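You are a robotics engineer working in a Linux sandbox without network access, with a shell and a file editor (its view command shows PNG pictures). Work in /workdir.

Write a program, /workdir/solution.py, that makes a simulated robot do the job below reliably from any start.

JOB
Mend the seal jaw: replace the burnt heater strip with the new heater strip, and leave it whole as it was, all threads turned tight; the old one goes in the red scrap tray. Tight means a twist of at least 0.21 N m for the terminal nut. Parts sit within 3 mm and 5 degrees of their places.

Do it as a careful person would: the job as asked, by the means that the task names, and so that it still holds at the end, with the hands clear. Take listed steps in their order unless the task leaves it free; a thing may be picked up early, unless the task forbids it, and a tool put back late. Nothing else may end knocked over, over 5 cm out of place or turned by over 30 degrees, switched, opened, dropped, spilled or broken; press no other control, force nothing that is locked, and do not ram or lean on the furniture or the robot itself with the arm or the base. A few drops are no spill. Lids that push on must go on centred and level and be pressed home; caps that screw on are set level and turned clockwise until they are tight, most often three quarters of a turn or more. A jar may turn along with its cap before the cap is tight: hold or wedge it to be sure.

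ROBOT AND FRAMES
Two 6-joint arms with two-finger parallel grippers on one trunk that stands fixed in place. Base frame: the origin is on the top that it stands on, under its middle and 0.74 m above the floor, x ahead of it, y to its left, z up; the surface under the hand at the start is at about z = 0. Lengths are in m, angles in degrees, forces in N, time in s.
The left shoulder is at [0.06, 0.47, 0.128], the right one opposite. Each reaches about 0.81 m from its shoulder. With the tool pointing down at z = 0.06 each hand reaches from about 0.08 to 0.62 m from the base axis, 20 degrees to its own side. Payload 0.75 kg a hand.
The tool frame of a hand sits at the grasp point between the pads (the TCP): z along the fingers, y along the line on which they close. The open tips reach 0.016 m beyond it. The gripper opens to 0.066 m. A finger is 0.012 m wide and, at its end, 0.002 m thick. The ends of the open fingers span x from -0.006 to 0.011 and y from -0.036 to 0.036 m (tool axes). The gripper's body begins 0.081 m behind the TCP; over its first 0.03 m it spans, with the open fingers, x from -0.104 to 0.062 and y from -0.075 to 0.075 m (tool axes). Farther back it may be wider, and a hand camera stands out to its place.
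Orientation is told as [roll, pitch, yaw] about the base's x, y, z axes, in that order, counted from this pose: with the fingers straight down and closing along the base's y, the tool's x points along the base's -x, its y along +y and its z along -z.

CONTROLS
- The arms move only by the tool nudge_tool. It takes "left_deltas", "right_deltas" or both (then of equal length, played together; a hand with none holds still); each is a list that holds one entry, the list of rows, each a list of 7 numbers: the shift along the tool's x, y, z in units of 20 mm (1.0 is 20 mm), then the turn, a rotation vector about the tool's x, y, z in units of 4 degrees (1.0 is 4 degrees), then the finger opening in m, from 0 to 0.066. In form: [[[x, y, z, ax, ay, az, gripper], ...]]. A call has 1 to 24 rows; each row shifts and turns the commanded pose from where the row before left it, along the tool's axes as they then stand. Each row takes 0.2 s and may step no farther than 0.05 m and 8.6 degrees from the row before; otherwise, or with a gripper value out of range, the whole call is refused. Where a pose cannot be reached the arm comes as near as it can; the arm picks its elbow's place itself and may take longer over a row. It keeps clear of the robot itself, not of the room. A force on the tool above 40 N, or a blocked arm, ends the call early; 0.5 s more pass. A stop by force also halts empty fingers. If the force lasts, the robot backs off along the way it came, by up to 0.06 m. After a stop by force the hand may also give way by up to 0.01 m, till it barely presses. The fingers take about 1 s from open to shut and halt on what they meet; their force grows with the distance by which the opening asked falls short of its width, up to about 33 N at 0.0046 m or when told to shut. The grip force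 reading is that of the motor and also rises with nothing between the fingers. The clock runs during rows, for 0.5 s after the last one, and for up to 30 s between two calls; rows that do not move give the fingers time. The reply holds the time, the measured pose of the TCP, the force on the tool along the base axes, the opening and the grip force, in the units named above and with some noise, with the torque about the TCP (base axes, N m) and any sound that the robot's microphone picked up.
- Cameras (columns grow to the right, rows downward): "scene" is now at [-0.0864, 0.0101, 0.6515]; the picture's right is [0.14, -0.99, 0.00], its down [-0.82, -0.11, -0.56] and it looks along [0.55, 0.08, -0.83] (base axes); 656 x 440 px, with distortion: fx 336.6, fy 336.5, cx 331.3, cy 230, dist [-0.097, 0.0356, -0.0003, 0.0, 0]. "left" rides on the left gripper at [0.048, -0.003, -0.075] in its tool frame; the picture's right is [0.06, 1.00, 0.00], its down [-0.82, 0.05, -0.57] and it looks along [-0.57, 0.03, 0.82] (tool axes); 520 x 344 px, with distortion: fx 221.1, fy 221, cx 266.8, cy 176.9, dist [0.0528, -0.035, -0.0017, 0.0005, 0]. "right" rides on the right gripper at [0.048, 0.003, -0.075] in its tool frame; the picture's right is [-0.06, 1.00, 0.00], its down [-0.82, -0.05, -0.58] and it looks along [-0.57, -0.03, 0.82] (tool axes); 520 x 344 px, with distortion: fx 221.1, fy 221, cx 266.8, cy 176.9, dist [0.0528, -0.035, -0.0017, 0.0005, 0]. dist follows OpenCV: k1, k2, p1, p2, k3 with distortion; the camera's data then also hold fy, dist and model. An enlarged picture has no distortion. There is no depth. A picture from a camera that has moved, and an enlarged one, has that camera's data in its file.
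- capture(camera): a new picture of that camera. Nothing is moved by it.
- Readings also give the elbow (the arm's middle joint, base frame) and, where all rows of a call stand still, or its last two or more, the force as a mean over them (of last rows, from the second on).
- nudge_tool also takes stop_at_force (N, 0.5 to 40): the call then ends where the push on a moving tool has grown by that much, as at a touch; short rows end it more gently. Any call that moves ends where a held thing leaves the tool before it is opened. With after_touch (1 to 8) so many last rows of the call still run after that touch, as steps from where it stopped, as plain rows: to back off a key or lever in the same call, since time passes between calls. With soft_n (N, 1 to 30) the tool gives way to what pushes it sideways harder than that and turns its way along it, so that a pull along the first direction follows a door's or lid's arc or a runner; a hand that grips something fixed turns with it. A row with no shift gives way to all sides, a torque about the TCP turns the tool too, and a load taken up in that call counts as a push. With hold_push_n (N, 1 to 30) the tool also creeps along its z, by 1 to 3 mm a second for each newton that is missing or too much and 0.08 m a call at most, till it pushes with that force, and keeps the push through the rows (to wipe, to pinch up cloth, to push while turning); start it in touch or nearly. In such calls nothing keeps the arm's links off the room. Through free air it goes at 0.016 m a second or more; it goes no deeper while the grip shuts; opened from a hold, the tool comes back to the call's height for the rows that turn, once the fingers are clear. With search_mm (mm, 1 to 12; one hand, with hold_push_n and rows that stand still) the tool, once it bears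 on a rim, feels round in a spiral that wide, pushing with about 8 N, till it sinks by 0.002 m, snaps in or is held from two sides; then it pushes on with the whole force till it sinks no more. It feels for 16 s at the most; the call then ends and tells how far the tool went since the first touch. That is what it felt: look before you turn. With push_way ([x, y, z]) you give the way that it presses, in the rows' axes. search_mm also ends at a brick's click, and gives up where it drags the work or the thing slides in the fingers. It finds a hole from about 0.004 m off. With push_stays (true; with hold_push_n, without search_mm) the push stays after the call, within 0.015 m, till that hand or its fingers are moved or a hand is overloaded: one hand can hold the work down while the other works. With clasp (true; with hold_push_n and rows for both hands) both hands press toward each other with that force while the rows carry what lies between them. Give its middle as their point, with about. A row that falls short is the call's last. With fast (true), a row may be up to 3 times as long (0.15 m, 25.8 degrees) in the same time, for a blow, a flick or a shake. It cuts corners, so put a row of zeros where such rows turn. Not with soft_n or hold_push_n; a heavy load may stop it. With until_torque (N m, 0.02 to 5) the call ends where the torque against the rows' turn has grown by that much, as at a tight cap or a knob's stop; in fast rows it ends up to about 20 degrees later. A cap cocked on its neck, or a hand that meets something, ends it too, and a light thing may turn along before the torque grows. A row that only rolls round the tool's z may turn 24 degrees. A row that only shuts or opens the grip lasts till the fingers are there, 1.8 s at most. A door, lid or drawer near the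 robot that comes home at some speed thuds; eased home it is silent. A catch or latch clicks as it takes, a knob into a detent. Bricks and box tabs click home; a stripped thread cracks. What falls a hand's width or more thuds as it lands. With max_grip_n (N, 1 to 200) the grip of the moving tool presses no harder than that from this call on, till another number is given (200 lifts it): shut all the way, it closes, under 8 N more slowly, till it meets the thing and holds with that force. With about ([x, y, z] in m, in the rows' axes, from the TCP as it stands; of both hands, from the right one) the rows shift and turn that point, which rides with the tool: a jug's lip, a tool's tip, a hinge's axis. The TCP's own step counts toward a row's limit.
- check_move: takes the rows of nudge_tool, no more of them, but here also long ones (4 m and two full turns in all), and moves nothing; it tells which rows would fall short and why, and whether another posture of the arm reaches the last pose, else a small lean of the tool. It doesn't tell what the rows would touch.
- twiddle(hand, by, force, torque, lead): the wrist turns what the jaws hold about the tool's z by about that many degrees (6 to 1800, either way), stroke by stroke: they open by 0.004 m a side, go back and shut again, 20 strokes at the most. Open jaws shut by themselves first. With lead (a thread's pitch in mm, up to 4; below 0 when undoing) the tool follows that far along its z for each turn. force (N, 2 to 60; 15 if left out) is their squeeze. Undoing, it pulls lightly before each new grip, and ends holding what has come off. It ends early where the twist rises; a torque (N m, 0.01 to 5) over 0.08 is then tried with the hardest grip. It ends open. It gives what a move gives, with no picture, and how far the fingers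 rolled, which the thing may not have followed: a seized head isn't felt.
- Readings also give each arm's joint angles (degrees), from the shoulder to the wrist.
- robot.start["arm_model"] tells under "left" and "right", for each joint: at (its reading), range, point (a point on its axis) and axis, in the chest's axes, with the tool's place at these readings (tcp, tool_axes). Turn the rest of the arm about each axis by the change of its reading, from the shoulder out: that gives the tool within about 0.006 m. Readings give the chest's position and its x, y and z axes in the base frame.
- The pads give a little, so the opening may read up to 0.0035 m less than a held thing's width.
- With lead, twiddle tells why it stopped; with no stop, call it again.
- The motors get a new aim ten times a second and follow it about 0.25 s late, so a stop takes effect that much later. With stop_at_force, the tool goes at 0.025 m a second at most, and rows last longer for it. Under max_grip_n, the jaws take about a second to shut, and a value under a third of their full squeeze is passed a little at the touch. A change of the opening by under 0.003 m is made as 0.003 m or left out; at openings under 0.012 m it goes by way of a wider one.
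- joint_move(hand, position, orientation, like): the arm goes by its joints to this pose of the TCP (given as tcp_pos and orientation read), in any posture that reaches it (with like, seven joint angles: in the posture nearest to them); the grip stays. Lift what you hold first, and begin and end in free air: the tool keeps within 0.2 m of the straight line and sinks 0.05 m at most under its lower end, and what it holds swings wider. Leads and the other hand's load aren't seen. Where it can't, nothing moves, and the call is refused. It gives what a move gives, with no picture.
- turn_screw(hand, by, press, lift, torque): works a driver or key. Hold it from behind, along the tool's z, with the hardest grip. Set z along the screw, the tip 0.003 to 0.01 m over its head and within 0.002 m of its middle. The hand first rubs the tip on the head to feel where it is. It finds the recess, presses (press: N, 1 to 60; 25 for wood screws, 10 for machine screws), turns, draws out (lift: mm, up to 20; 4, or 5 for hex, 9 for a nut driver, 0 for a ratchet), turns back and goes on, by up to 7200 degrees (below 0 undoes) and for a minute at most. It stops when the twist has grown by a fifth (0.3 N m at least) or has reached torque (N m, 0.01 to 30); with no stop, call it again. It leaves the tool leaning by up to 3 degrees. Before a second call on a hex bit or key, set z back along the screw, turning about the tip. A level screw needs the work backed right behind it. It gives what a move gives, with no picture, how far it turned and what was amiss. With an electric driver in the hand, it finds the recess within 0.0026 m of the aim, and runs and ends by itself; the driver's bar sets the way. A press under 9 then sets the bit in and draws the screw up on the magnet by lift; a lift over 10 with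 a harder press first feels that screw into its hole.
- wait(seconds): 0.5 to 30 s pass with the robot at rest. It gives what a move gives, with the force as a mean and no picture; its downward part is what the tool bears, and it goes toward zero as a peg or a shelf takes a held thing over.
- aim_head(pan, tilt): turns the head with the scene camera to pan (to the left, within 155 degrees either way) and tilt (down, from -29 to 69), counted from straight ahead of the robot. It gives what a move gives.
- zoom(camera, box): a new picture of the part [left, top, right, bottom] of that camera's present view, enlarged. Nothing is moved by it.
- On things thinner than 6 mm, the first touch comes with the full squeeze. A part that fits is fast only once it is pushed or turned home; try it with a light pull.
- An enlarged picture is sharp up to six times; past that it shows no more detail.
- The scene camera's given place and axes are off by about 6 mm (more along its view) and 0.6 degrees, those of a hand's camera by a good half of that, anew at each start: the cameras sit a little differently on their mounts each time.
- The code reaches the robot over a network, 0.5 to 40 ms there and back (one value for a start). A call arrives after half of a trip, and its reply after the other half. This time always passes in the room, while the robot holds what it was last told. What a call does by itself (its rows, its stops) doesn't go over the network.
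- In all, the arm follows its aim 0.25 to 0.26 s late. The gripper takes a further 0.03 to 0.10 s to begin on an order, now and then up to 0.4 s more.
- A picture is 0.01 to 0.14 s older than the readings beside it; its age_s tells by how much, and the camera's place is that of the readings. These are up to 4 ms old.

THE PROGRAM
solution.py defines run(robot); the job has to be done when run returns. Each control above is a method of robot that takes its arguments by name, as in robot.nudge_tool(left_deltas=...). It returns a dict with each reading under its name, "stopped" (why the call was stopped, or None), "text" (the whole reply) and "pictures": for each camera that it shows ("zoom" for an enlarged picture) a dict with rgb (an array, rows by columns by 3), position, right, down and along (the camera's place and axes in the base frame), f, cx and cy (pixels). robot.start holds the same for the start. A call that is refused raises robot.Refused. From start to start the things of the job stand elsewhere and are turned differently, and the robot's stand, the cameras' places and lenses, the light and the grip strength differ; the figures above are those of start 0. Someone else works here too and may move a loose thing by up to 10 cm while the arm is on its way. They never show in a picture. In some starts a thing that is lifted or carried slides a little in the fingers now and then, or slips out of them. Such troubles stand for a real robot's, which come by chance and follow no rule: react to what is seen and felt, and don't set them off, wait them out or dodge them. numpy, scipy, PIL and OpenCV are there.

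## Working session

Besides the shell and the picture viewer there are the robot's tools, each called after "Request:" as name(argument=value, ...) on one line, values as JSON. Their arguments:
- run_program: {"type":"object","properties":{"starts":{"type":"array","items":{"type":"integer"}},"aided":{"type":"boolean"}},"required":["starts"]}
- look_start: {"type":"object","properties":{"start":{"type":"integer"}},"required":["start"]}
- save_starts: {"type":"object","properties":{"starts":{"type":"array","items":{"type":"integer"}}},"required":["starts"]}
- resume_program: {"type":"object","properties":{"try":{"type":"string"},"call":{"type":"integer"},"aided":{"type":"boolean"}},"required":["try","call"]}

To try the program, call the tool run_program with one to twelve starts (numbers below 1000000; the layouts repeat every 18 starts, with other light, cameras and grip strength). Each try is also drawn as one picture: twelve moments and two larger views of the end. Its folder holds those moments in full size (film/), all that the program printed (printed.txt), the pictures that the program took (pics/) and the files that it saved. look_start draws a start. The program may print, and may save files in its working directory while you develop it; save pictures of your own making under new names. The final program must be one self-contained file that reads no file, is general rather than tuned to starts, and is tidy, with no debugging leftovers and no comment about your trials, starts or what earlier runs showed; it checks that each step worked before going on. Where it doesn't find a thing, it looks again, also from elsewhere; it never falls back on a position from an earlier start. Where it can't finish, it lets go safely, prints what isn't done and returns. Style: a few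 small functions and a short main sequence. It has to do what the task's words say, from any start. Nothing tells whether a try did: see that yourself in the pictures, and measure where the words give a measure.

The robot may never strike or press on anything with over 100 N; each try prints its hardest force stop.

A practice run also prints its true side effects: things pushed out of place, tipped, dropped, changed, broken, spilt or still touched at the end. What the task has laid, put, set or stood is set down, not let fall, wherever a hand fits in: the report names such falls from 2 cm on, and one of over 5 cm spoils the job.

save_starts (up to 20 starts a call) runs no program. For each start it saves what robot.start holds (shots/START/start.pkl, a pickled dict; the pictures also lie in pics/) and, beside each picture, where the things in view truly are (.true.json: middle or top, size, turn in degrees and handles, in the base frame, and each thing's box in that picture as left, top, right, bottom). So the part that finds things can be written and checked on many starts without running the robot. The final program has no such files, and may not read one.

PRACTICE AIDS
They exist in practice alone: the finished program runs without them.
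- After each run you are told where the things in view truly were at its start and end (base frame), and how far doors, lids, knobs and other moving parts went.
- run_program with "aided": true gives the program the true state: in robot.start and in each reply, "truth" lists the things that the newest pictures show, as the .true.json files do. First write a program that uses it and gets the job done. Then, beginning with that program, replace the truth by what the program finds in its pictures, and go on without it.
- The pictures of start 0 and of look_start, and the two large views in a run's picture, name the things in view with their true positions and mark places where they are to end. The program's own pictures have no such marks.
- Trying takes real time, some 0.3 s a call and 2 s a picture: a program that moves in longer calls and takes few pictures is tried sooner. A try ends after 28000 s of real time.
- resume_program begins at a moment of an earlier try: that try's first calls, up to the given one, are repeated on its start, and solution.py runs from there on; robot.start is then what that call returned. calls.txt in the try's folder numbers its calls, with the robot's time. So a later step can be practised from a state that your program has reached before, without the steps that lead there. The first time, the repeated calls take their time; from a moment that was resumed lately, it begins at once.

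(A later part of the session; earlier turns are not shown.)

Request:
run_program(starts=[0,1,3,4,6,7,9,11,12,14,15,16], aided=true)

```text
start 0: the program ran to its end; ended at 319 s after 193 calls; force stops 0; side effects: none; picture: runs/025_start0/film.png
truly, at the start (base frame, m): new heater strip middle [0.148, -0.249, 0.005], turned -117.0 degrees; seal cover middle [0.15, 0.05, 0.047], turned -90.0 degrees; clamp frame middle [0.15, 0.05, 0.05], turned -90.0 degrees; terminal nut middle [0.15, 0.15, 0.073], turned -90.0 degrees; terminal nut middle [0.15, -0.05, 0.073], turned -90.0 degrees; red scrap tray top [0.26, 0.33, 0.004], turned -90.0 degrees; leaflet middle [0.446, -0.069, 0.133], turned -83.0 degrees; red scrap tray middle [0.26, 0.33, 0.015], turned -90.0 degrees
truly, at the end (base frame, m): new heater strip middle [0.148, -0.249, 0.005], turned -117.0 degrees; seal cover middle [0.15, 0.05, 0.047], turned -90.0 degrees; clamp frame middle [0.15, 0.05, 0.05], turned -90.0 degrees; ceramic bush middle [0.241, 0.137, 0.006], turned -90.0 degrees; ceramic bush middle [0.237, -0.207, 0.006], turned -90.0 degrees; terminal nut middle [0.119, 0.263, 0.008], turned -105.0 degrees; terminal nut middle [0.241, -0.111, 0.008], turned 37.0 degrees; red scrap tray top [0.26, 0.33, 0.004], turned -90.0 degrees; red scrap tray middle [0.26, 0.33, 0.015], turned -90.0 degrees; leaflet middle [0.446, -0.069, 0.133], turned -83.0 degrees
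Mishap: the right arm was stopped on its way.
Mishap: there is no room to lay down the new strip.
Mishap: there is no room to lay down the new strip.
Mishap: there is no room to lay down the new strip.
Mishap: there is no room to lay down the new strip.
Mishap: there is no room to lay down the new strip.
Not done: bring the new strip within reach; take off the frame; take off the cover; put the burnt strip in the scrap tray; put on the new strip; put on the cover; put on the frame; put on the right bush; put on the left bush; put on the right nut; put on the left nut
cost {'joint_move': (3, 3, 3), 'nudge_tool': (109, 619, 300), 'capture': (25, 53, 0), 'zoom': (50, 127, 0), 'aim_head': (6, 13, 14)} real 960

start 1: the program ran to its end; ended at 839 s after 530 calls; force stops 0; side effects: none; picture: runs/025_start1/film.png
truly, at the start (base frame, m): new heater strip middle [0.222, -0.28, 0.005], turned 163.0 degrees; seal cover middle [0.2, -0.1, 0.047], turned -90.0 degrees; clamp frame middle [0.2, -0.1, 0.05], turned -90.0 degrees; terminal nut middle [0.2, 0.0, 0.073], turned -90.0 degrees; terminal nut middle [0.2, -0.2, 0.073], turned -90.0 degrees; red scrap tray top [0.31, 0.18, 0.004], turned -90.0 degrees; leaflet middle [0.532, -0.115, 0.133], turned -86.0 degrees; red scrap tray middle [0.31, 0.18, 0.015], turned -90.0 degrees
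truly, at the end (base frame, m): seal cover middle [0.199, -0.1, 0.047], turned -90.0 degrees; clamp frame middle [0.199, -0.1, 0.05], turned -90.0 degrees; ceramic bush middle [0.2, 0.0, 0.06], turned -90.0 degrees; ceramic bush middle [0.2, -0.2, 0.06], turned -91.0 degrees; terminal nut middle [0.2, 0.0, 0.073], turned 3.0 degrees; terminal nut middle [0.2, -0.2, 0.073], turned 9.0 degrees; burnt heater strip middle [0.311, 0.163, 0.009], turned -89.0 degrees; red scrap tray top [0.31, 0.18, 0.004], turned -90.0 degrees; red scrap tray middle [0.31, 0.18, 0.015], turned -90.0 degrees; leaflet middle [0.532, -0.115, 0.133], turned -86.0 degrees
Mishap: the left arm was stopped on its way.
right nut: 0.41 N m
left nut: 0.41 N m
The seal jaw is mended.
cost {'joint_move': (8, 12, 6), 'nudge_tool': (338, 1527, 830), 'capture': (70, 139, 0), 'zoom': (112, 207, 0), 'aim_head': (2, 3, 3)} real 2085

start 3: the program ran to its end; ended at 483 s after 325 calls; force stops 2, the hardest at 40 N; side effects: none; picture: runs/025_start3/film.png
truly, at the start (base frame, m): new heater strip middle [0.213, -0.291, 0.005], turned 44.0 degrees; seal cover middle [0.2, -0.1, 0.047], turned -90.0 degrees; clamp frame middle [0.2, -0.1, 0.05], turned -90.0 degrees; terminal nut middle [0.2, 0.0, 0.073], turned -90.0 degrees; terminal nut middle [0.2, -0.2, 0.073], turned -90.0 degrees; red scrap tray top [0.31, 0.18, 0.004], turned -90.0 degrees; leaflet middle [0.522, -0.058, 0.133], turned -87.0 degrees; red scrap tray middle [0.31, 0.18, 0.015], turned -90.0 degrees
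truly, at the end (base frame, m): new heater strip middle [0.198, -0.098, 0.062], turned 89.0 degrees; seal cover middle [0.311, -0.367, 0.011], turned -90.0 degrees; clamp frame middle [0.355, -0.127, 0.004], turned -90.0 degrees; ceramic bush middle [0.289, -0.011, 0.006], turned -90.0 degrees; ceramic bush middle [0.135, -0.285, 0.006], turned -90.0 degrees; terminal nut middle [0.169, 0.112, 0.008], turned -106.0 degrees; terminal nut middle [0.226, -0.365, 0.008], turned 23.0 degrees; burnt heater strip middle [0.306, 0.179, 0.009], turned -90.0 degrees; red scrap tray top [0.305, 0.181, 0.004], turned -90.0 degrees; red scrap tray middle [0.305, 0.181, 0.015], turned -90.0 degrees; leaflet middle [0.522, -0.058, 0.133], turned -87.0 degrees
Mishap: the left arm was stopped on its way.
Mishap: the new strip does not go down on its seat.
Mishap: the right arm was stopped on its way.
Mishap: the new strip is not in the fingers.
Mishap: the new strip is not where it was.
Mishap: the new strip is not where it was.
Not done: put on the new strip; put on the cover; put on the frame; put on the right bush; put on the left bush; put on the right nut; put on the left nut
cost {'joint_move': (6, 9, 5), 'nudge_tool': (175, 975, 473), 'capture': (46, 91, 0), 'zoom': (94, 187, 0), 'aim_head': (4, 5, 5)} real 1437

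start 4: the program ran to its end; ended at 771 s after 579 calls; force stops 0; side effects: none; picture: runs/025_start4/film.png
truly, at the start (base frame, m): new heater strip middle [0.311, -0.311, 0.005], turned -165.0 degrees; seal cover middle [0.25, -0.05, 0.047], turned -90.0 degrees; clamp frame middle [0.25, -0.05, 0.05], turned -90.0 degrees; terminal nut middle [0.25, 0.05, 0.073], turned -90.0 degrees; terminal nut middle [0.25, -0.15, 0.073], turned -90.0 degrees; red scrap tray top [0.36, 0.23, 0.004], turned -90.0 degrees; red scrap tray middle [0.36, 0.23, 0.015], turned -90.0 degrees; leaflet middle [0.58, -0.176, 0.133], turned -93.0 degrees
truly, at the end (base frame, m): new heater strip middle [0.251, -0.05, 0.041], turned -90.0 degrees; seal cover middle [0.25, -0.048, 0.047], turned -90.0 degrees; clamp frame middle [0.351, -0.121, 0.004], turned -90.0 degrees; ceramic bush middle [0.168, 0.111, 0.006], turned -90.0 degrees; ceramic bush middle [0.171, -0.212, 0.006], turned -90.0 degrees; terminal nut middle [0.209, 0.156, 0.008], turned -106.0 degrees; terminal nut middle [0.211, -0.257, 0.008], turned 35.0 degrees; burnt heater strip middle [0.355, 0.225, 0.009], turned -90.0 degrees; red scrap tray top [0.352, 0.23, 0.004], turned -90.0 degrees; red scrap tray middle [0.352, 0.23, 0.015], turned -90.0 degrees; leaflet middle [0.58, -0.176, 0.133], turned -93.0 degrees
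Mishap: the cover is not seen on its seat.
Mishap: the frame does not go down on its seat.
Mishap: the frame does not go down on its seat.
Mishap: the frame does not go down on its seat.
Mishap: the frame does not go down on its seat.
Mishap: the frame is not seen in the fingers.
Mishap: the frame is not seen where it was laid.
Not done: put on the frame; put on the right bush; put on the left bush; put on the right nut; put on the left nut
cost {'joint_move': (6, 11, 5), 'nudge_tool': (278, 1372, 753), 'capture': (91, 161, 0), 'zoom': (197, 299, 0), 'aim_head': (7, 7, 8)} real 2052

start 6: the program ran to its end; ended at 913 s after 573 calls; force stops 0; side effects: none; picture: runs/025_start6/film.png
truly, at the start (base frame, m): new heater strip middle [0.177, -0.147, 0.005], turned -69.0 degrees; seal cover middle [0.3, 0.05, 0.047], turned -90.0 degrees; clamp frame middle [0.3, 0.05, 0.05], turned -90.0 degrees; ceramic bush middle [0.3, 0.15, 0.06], turned -90.0 degrees; ceramic bush middle [0.3, -0.05, 0.06], turned -90.0 degrees; terminal nut middle [0.3, 0.15, 0.073], turned -90.0 degrees; terminal nut middle [0.3, -0.05, 0.073], turned -90.0 degrees; red scrap tray top [0.41, 0.33, 0.004], turned -90.0 degrees; red scrap tray middle [0.41, 0.33, 0.015], turned -90.0 degrees; leaflet middle [0.641, -0.061, 0.133], turned -97.0 degrees
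truly, at the end (base frame, m): seal cover middle [0.3, 0.05, 0.047], turned -90.0 degrees; clamp frame middle [0.301, 0.05, 0.05], turned -90.0 degrees; ceramic bush middle [0.3, 0.151, 0.06], turned -90.0 degrees; ceramic bush middle [0.3, -0.051, 0.06], turned -90.0 degrees; terminal nut middle [0.3, 0.15, 0.073], turned 37.0 degrees; terminal nut middle [0.3, -0.05, 0.073], turned 17.0 degrees; burnt heater strip middle [0.406, 0.335, 0.009], turned -89.0 degrees; red scrap tray top [0.404, 0.33, 0.004], turned -90.0 degrees; red scrap tray middle [0.404, 0.33, 0.015], turned -90.0 degrees
right nut: 0.45 N m
left nut: 0.37 N m
The seal jaw is mended.
cost {'joint_move': (7, 13, 6), 'nudge_tool': (360, 1700, 906), 'capture': (80, 147, 0), 'zoom': (125, 198, 0), 'aim_head': (1, 1, 2)} real 2261

start 7: the program ran to its end; ended at 778 s after 496 calls; force stops 0; side effects: none; picture: runs/025_start7/film.png
truly, at the start (base frame, m): new heater strip middle [0.282, -0.257, 0.005], turned -158.0 degrees; seal cover middle [0.3, 0.0, 0.047], turned -90.0 degrees; clamp frame middle [0.3, 0.0, 0.05], turned -90.0 degrees; ceramic bush middle [0.3, 0.1, 0.06], turned -90.0 degrees; ceramic bush middle [0.3, -0.1, 0.06], turned -90.0 degrees; terminal nut middle [0.3, 0.1, 0.073], turned -90.0 degrees; terminal nut middle [0.3, -0.1, 0.073], turned -90.0 degrees; red scrap tray top [0.41, 0.28, 0.004], turned -90.0 degrees; red scrap tray middle [0.41, 0.28, 0.015], turned -90.0 degrees; leaflet middle [0.656, 0.071, 0.133], turned -87.0 degrees
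truly, at the end (base frame, m): seal cover middle [0.3, 0.0, 0.047], turned -90.0 degrees; clamp frame middle [0.3, -0.001, 0.05], turned -90.0 degrees; ceramic bush middle [0.3, 0.1, 0.06], turned -90.0 degrees; ceramic bush middle [0.3, -0.099, 0.06], turned -90.0 degrees; terminal nut middle [0.3, 0.1, 0.073], turned 36.0 degrees; terminal nut middle [0.3, -0.1, 0.073], turned 7.0 degrees; burnt heater strip middle [0.402, 0.281, 0.009], turned -90.0 degrees; red scrap tray top [0.402, 0.28, 0.004], turned -90.0 degrees; red scrap tray middle [0.402, 0.28, 0.015], turned -90.0 degrees
right nut: 0.38 N m
left nut: 0.41 N m
The seal jaw is mended.
cost {'joint_move': (6, 9, 5), 'nudge_tool': (320, 1454, 771), 'capture': (68, 124, 0), 'zoom': (101, 166, 0), 'aim_head': (1, 1, 2)} real 1925

start 9: the program ran to its end; ended at 874 s after 537 calls; force stops 0; side effects: none; picture: runs/025_start9/film.png
truly, at the start (base frame, m): new heater strip middle [0.193, -0.158, 0.005], turned 115.0 degrees; seal cover middle [0.3, -0.1, 0.047], turned -90.0 degrees; clamp frame middle [0.3, -0.1, 0.05], turned -90.0 degrees; ceramic bush middle [0.3, 0.0, 0.06], turned -90.0 degrees; ceramic bush middle [0.3, -0.2, 0.06], turned -90.0 degrees; terminal nut middle [0.3, 0.0, 0.073], turned -90.0 degrees; terminal nut middle [0.3, -0.2, 0.073], turned -90.0 degrees; red scrap tray top [0.41, 0.18, 0.004], turned -90.0 degrees; red scrap tray middle [0.41, 0.18, 0.015], turned -90.0 degrees; leaflet middle [0.577, -0.207, 0.133], turned -92.0 degrees
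truly, at the end (base frame, m): new heater strip middle [0.299, -0.101, 0.041], turned 90.0 degrees; seal cover middle [0.3, -0.1, 0.047], turned -90.0 degrees; clamp frame middle [0.3, -0.099, 0.05], turned -90.0 degrees; ceramic bush middle [0.3, 0.001, 0.06], turned -90.0 degrees; ceramic bush middle [0.3, -0.2, 0.06], turned -90.0 degrees; terminal nut middle [0.3, 0.0, 0.073], turned 51.0 degrees; terminal nut middle [0.3, -0.2, 0.073], turned 19.0 degrees; burnt heater strip middle [0.41, 0.187, 0.009], turned -90.0 degrees; red scrap tray top [0.409, 0.18, 0.004], turned -90.0 degrees; red scrap tray middle [0.409, 0.18, 0.015], turned -90.0 degrees; leaflet middle [0.577, -0.207, 0.133], turned -92.0 degrees
right nut: 0.45 N m
left nut: 0.38 N m
The seal jaw is mended.
cost {'joint_move': (7, 11, 6), 'nudge_tool': (360, 1625, 867), 'capture': (68, 139, 0), 'zoom': (101, 178, 0), 'aim_head': (1, 1, 2)} real 2132

start 11: the program ran to its end; ended at 851 s after 534 calls; force stops 0; side effects: none; picture: runs/025_start11/film.png
truly, at the start (base frame, m): new heater strip middle [0.424, -0.29, 0.005], turned -124.0 degrees; seal cover middle [0.25, 0.05, 0.047], turned -90.0 degrees; clamp frame middle [0.25, 0.05, 0.05], turned -90.0 degrees; terminal nut middle [0.25, 0.15, 0.073], turned -90.0 degrees; terminal nut middle [0.25, -0.05, 0.073], turned -90.0 degrees; red scrap tray top [0.36, 0.33, 0.004], turned -90.0 degrees; leaflet middle [0.574, 0.102, 0.133], turned -91.0 degrees; red scrap tray middle [0.36, 0.33, 0.015], turned -90.0 degrees
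truly, at the end (base frame, m): new heater strip middle [0.249, 0.049, 0.041], turned -90.0 degrees; seal cover middle [0.249, 0.05, 0.047], turned -90.0 degrees; clamp frame middle [0.25, 0.05, 0.05], turned -90.0 degrees; ceramic bush middle [0.25, 0.151, 0.06], turned -90.0 degrees; ceramic bush middle [0.25, -0.05, 0.06], turned -91.0 degrees; terminal nut middle [0.25, 0.15, 0.073], turned 35.0 degrees; terminal nut middle [0.25, -0.05, 0.073], turned 21.0 degrees; burnt heater strip middle [0.359, 0.334, 0.009], turned -90.0 degrees; red scrap tray top [0.359, 0.33, 0.004], turned -90.0 degrees; red scrap tray middle [0.359, 0.33, 0.015], turned -90.0 degrees; leaflet middle [0.574, 0.102, 0.133], turned -91.0 degrees
right nut: 0.37 N m
left nut: 0.41 N m
The seal jaw is mended.
cost {'joint_move': (6, 8, 5), 'nudge_tool': (340, 1573, 844), 'capture': (74, 139, 0), 'zoom': (113, 189, 0), 'aim_head': (1, 1, 2)} real 2107

start 12: the program ran to its end; ended at 471 s after 329 calls; force stops 0; side effects: none; picture: runs/025_start12/film.png
truly, at the start (base frame, m): new heater strip middle [0.347, -0.301, 0.005], turned -135.0 degrees; seal cover middle [0.2, 0.05, 0.047], turned -90.0 degrees; clamp frame middle [0.2, 0.05, 0.05], turned -90.0 degrees; terminal nut middle [0.2, 0.15, 0.073], turned -90.0 degrees; terminal nut middle [0.2, -0.05, 0.073], turned -90.0 degrees; red scrap tray top [0.31, 0.33, 0.004], turned -90.0 degrees; leaflet middle [0.556, 0.068, 0.133], turned -91.0 degrees; red scrap tray middle [0.31, 0.33, 0.015], turned -90.0 degrees
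truly, at the end (base frame, m): new heater strip middle [0.199, 0.05, 0.041], turned -90.0 degrees; seal cover middle [0.384, 0.049, 0.011], turned -90.0 degrees; clamp frame middle [0.304, 0.025, 0.004], turned -90.0 degrees; ceramic bush middle [0.175, 0.31, 0.006], turned -90.0 degrees; ceramic bush middle [0.217, -0.165, 0.006], turned -90.0 degrees; terminal nut middle [0.159, 0.255, 0.008], turned -104.0 degrees; terminal nut middle [0.22, -0.221, 0.008], turned 24.0 degrees; burnt heater strip middle [0.312, 0.335, 0.009], turned -90.0 degrees; red scrap tray top [0.31, 0.33, 0.004], turned -90.0 degrees; red scrap tray middle [0.31, 0.33, 0.015], turned -90.0 degrees; leaflet middle [0.556, 0.068, 0.133], turned -91.0 degrees
Mishap: the cover is not where it was.
Mishap: the cover is not where it was.
Mishap: the cover is not where it was.
Mishap: the cover is not where it was.
Mishap: the cover is not where it was.
Not done: put on the cover; put on the frame; put on the right bush; put on the left bush; put on the right nut; put on the left nut
cost {'joint_move': (3, 6, 3), 'nudge_tool': (166, 934, 463), 'capture': (49, 99, 0), 'zoom': (106, 207, 0), 'aim_head': (5, 7, 6)} real 1442

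start 14: the program ran to its end; ended at 945 s after 591 calls; force stops 1, the hardest at 40 N; side effects: none; picture: runs/025_start14/film.png
truly, at the start (base frame, m): new heater strip middle [0.183, -0.285, 0.005], turned -3.0 degrees; seal cover middle [0.2, 0.0, 0.047], turned -90.0 degrees; clamp frame middle [0.2, 0.0, 0.05], turned -90.0 degrees; terminal nut middle [0.2, 0.1, 0.073], turned -90.0 degrees; terminal nut middle [0.2, -0.1, 0.073], turned -90.0 degrees; red scrap tray top [0.31, 0.28, 0.004], turned -90.0 degrees; leaflet middle [0.541, 0.066, 0.133], turned -85.0 degrees; red scrap tray middle [0.31, 0.28, 0.015], turned -90.0 degrees
truly, at the end (base frame, m): new heater strip middle [0.2, 0.0, 0.041], turned 90.0 degrees; seal cover middle [0.2, 0.0, 0.047], turned -90.0 degrees; clamp frame middle [0.199, 0.001, 0.05], turned -90.0 degrees; ceramic bush middle [0.2, 0.101, 0.06], turned -90.0 degrees; ceramic bush middle [0.2, -0.101, 0.06], turned -90.0 degrees; terminal nut middle [0.2, 0.1, 0.073], turned 39.0 degrees; terminal nut middle [0.2, -0.1, 0.073], turned 11.0 degrees; burnt heater strip middle [0.308, 0.285, 0.009], turned -90.0 degrees; red scrap tray top [0.31, 0.28, 0.004], turned -90.0 degrees; red scrap tray middle [0.31, 0.28, 0.015], turned -90.0 degrees
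Mishap: the frame does not go down on its seat.
right nut: 0.39 N m
left nut: 0.38 N m
The seal jaw is mended.
cost {'joint_move': (12, 21, 9), 'nudge_tool': (364, 1743, 933), 'capture': (81, 143, 0), 'zoom': (132, 201, 0), 'aim_head': (2, 3, 3)} real 2301

start 15: the program ran to its end; ended at 502 s after 373 calls; force stops 0; side effects: none; picture: runs/025_start15/film.png
truly, at the start (base frame, m): new heater strip middle [0.315, -0.289, 0.005], turned 125.0 degrees; seal cover middle [0.3, -0.05, 0.047], turned -90.0 degrees; clamp frame middle [0.3, -0.05, 0.05], turned -90.0 degrees; ceramic bush middle [0.3, 0.05, 0.06], turned -90.0 degrees; ceramic bush middle [0.3, -0.15, 0.06], turned -90.0 degrees; terminal nut middle [0.3, 0.05, 0.073], turned -90.0 degrees; terminal nut middle [0.3, -0.15, 0.073], turned -90.0 degrees; red scrap tray top [0.41, 0.23, 0.004], turned -90.0 degrees; red scrap tray middle [0.41, 0.23, 0.015], turned -90.0 degrees; leaflet middle [0.618, 0.029, 0.133], turned -88.0 degrees
truly, at the end (base frame, m): new heater strip middle [0.3, -0.051, 0.041], turned 90.0 degrees; seal cover middle [0.3, -0.051, 0.047], turned -90.0 degrees; clamp frame middle [0.124, -0.059, 0.004], turned -84.0 degrees; ceramic bush middle [0.222, 0.107, 0.006], turned -89.0 degrees; ceramic bush middle [0.198, -0.226, 0.006], turned -90.0 degrees; terminal nut middle [0.257, 0.158, 0.008], turned -104.0 degrees; terminal nut middle [0.229, -0.28, 0.008], turned 38.0 degrees; burnt heater strip middle [0.409, 0.237, 0.009], turned -90.0 degrees; red scrap tray top [0.41, 0.23, 0.004], turned -90.0 degrees; red scrap tray middle [0.41, 0.23, 0.015], turned -90.0 degrees
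Mishap: the left nut is not in the fingers.
Mishap: the frame is not where it was.
Mishap: the frame or its goal is out of reach.
Mishap: the frame or its goal is out of reach.
Mishap: the frame or its goal is out of reach.
Mishap: the frame or its goal is out of reach.
Not done: put on the frame; put on the right bush; put on the left bush; put on the right nut; put on the left nut
cost {'joint_move': (3, 3, 3), 'nudge_tool': (198, 1029, 477), 'capture': (56, 108, 0), 'zoom': (109, 194, 0), 'aim_head': (6, 9, 19), 'wait': (1, 2, 1)} real 1537

start 16: the program ran to its end; ended at 423 s after 279 calls; force stops 0; side effects: none; picture: runs/025_start16/film.png
truly, at the start (base frame, m): new heater strip middle [0.301, -0.313, 0.005], turned -173.0 degrees; seal cover middle [0.25, -0.1, 0.047], turned -90.0 degrees; clamp frame middle [0.25, -0.1, 0.05], turned -90.0 degrees; terminal nut middle [0.25, 0.0, 0.073], turned -90.0 degrees; terminal nut middle [0.25, -0.2, 0.073], turned -90.0 degrees; red scrap tray top [0.36, 0.18, 0.004], turned -90.0 degrees; leaflet middle [0.582, -0.151, 0.133], turned -87.0 degrees; red scrap tray middle [0.36, 0.18, 0.015], turned -90.0 degrees
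truly, at the end (base frame, m): new heater strip middle [0.301, -0.313, 0.005], turned -173.0 degrees; seal cover middle [0.322, -0.444, 0.011], turned -90.0 degrees; clamp frame middle [0.414, -0.12, 0.004], turned -91.0 degrees; ceramic bush middle [0.209, 0.099, 0.006], turned -91.0 degrees; ceramic bush middle [0.232, -0.379, 0.006], turned -90.0 degrees; terminal nut middle [0.346, -0.019, 0.008], turned 33.0 degrees; terminal nut middle [0.163, -0.269, 0.008], turned 38.0 degrees; burnt heater strip middle [0.244, -0.101, 0.062], turned -86.0 degrees; red scrap tray top [0.36, 0.18, 0.004], turned -90.0 degrees; red scrap tray middle [0.36, 0.18, 0.015], turned -90.0 degrees; leaflet middle [0.582, -0.151, 0.133], turned -87.0 degrees
Mishap: the burnt strip is not in the fingers.
Mishap: the burnt strip is not where it was.
Mishap: the burnt strip is not where it was.
Mishap: the burnt strip is not where it was.
Mishap: the burnt strip is not where it was.
Not done: put the burnt strip in the scrap tray; put on the new strip; put on the cover; put on the frame; put on the right bush; put on the left bush; put on the right nut; put on the left nut
cost {'joint_move': (3, 3, 3), 'nudge_tool': (142, 845, 413), 'capture': (42, 86, 0), 'zoom': (86, 188, 0), 'aim_head': (5, 8, 5), 'wait': (1, 3, 2)} real 1294
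```

```bash
cd /workdir; ls runs | tail -30; wc -l dev/*.py | tail -60
```

```text
020_start12
020_start15
020_start2
020_start9
021_start0
021_start1
021_start12
021_start15
021_start2
021_start9
022_start0
022_start1
022_start12
022_start15
022_start2
022_start9
023_start9
024_start15
025_start0
025_start1
025_start11
025_start12
025_start14
025_start15
025_start16
025_start3
025_start4
025_start6
025_start7
025_start9
  216 dev/arm.py
   20 dev/b1.py
    9 dev/b2.py
   13 dev/b3.py
   20 dev/b4.py
    8 dev/b5.py
   15 dev/b6.py
   10 dev/b7.py
   28 dev/b8.py
    7 dev/b9.py
   55 dev/ba.py
    7 dev/cheat.py
   20 dev/dbg.py
   56 dev/devlog.py
   25 dev/e10.py
   17 dev/e11.py
   14 dev/e12.py
   20 dev/e20.py
   25 dev/e21.py
   16 dev/e3.py
   20 dev/e4.py
   30 dev/e5.py
   17 dev/e6.py
    9 dev/e7.py
   22 dev/e8.py
   30 dev/e9.py
   52 dev/geo.py
  558 dev/job.py
   11 dev/main.py
    9 dev/off.py
   25 dev/parts.py
   27 dev/parts_rib.py
   10 dev/s1.py
   14 dev/s2.py
   16 dev/s3.py
   11 dev/s4.py
    9 dev/s5.py
   28 dev/s6.py
    7 dev/s7.py
    4 dev/s8.py
   44 dev/shapes.py
   19 dev/t20.py
   21 dev/t21.py
  219 dev/vision.py
 1813 total
```

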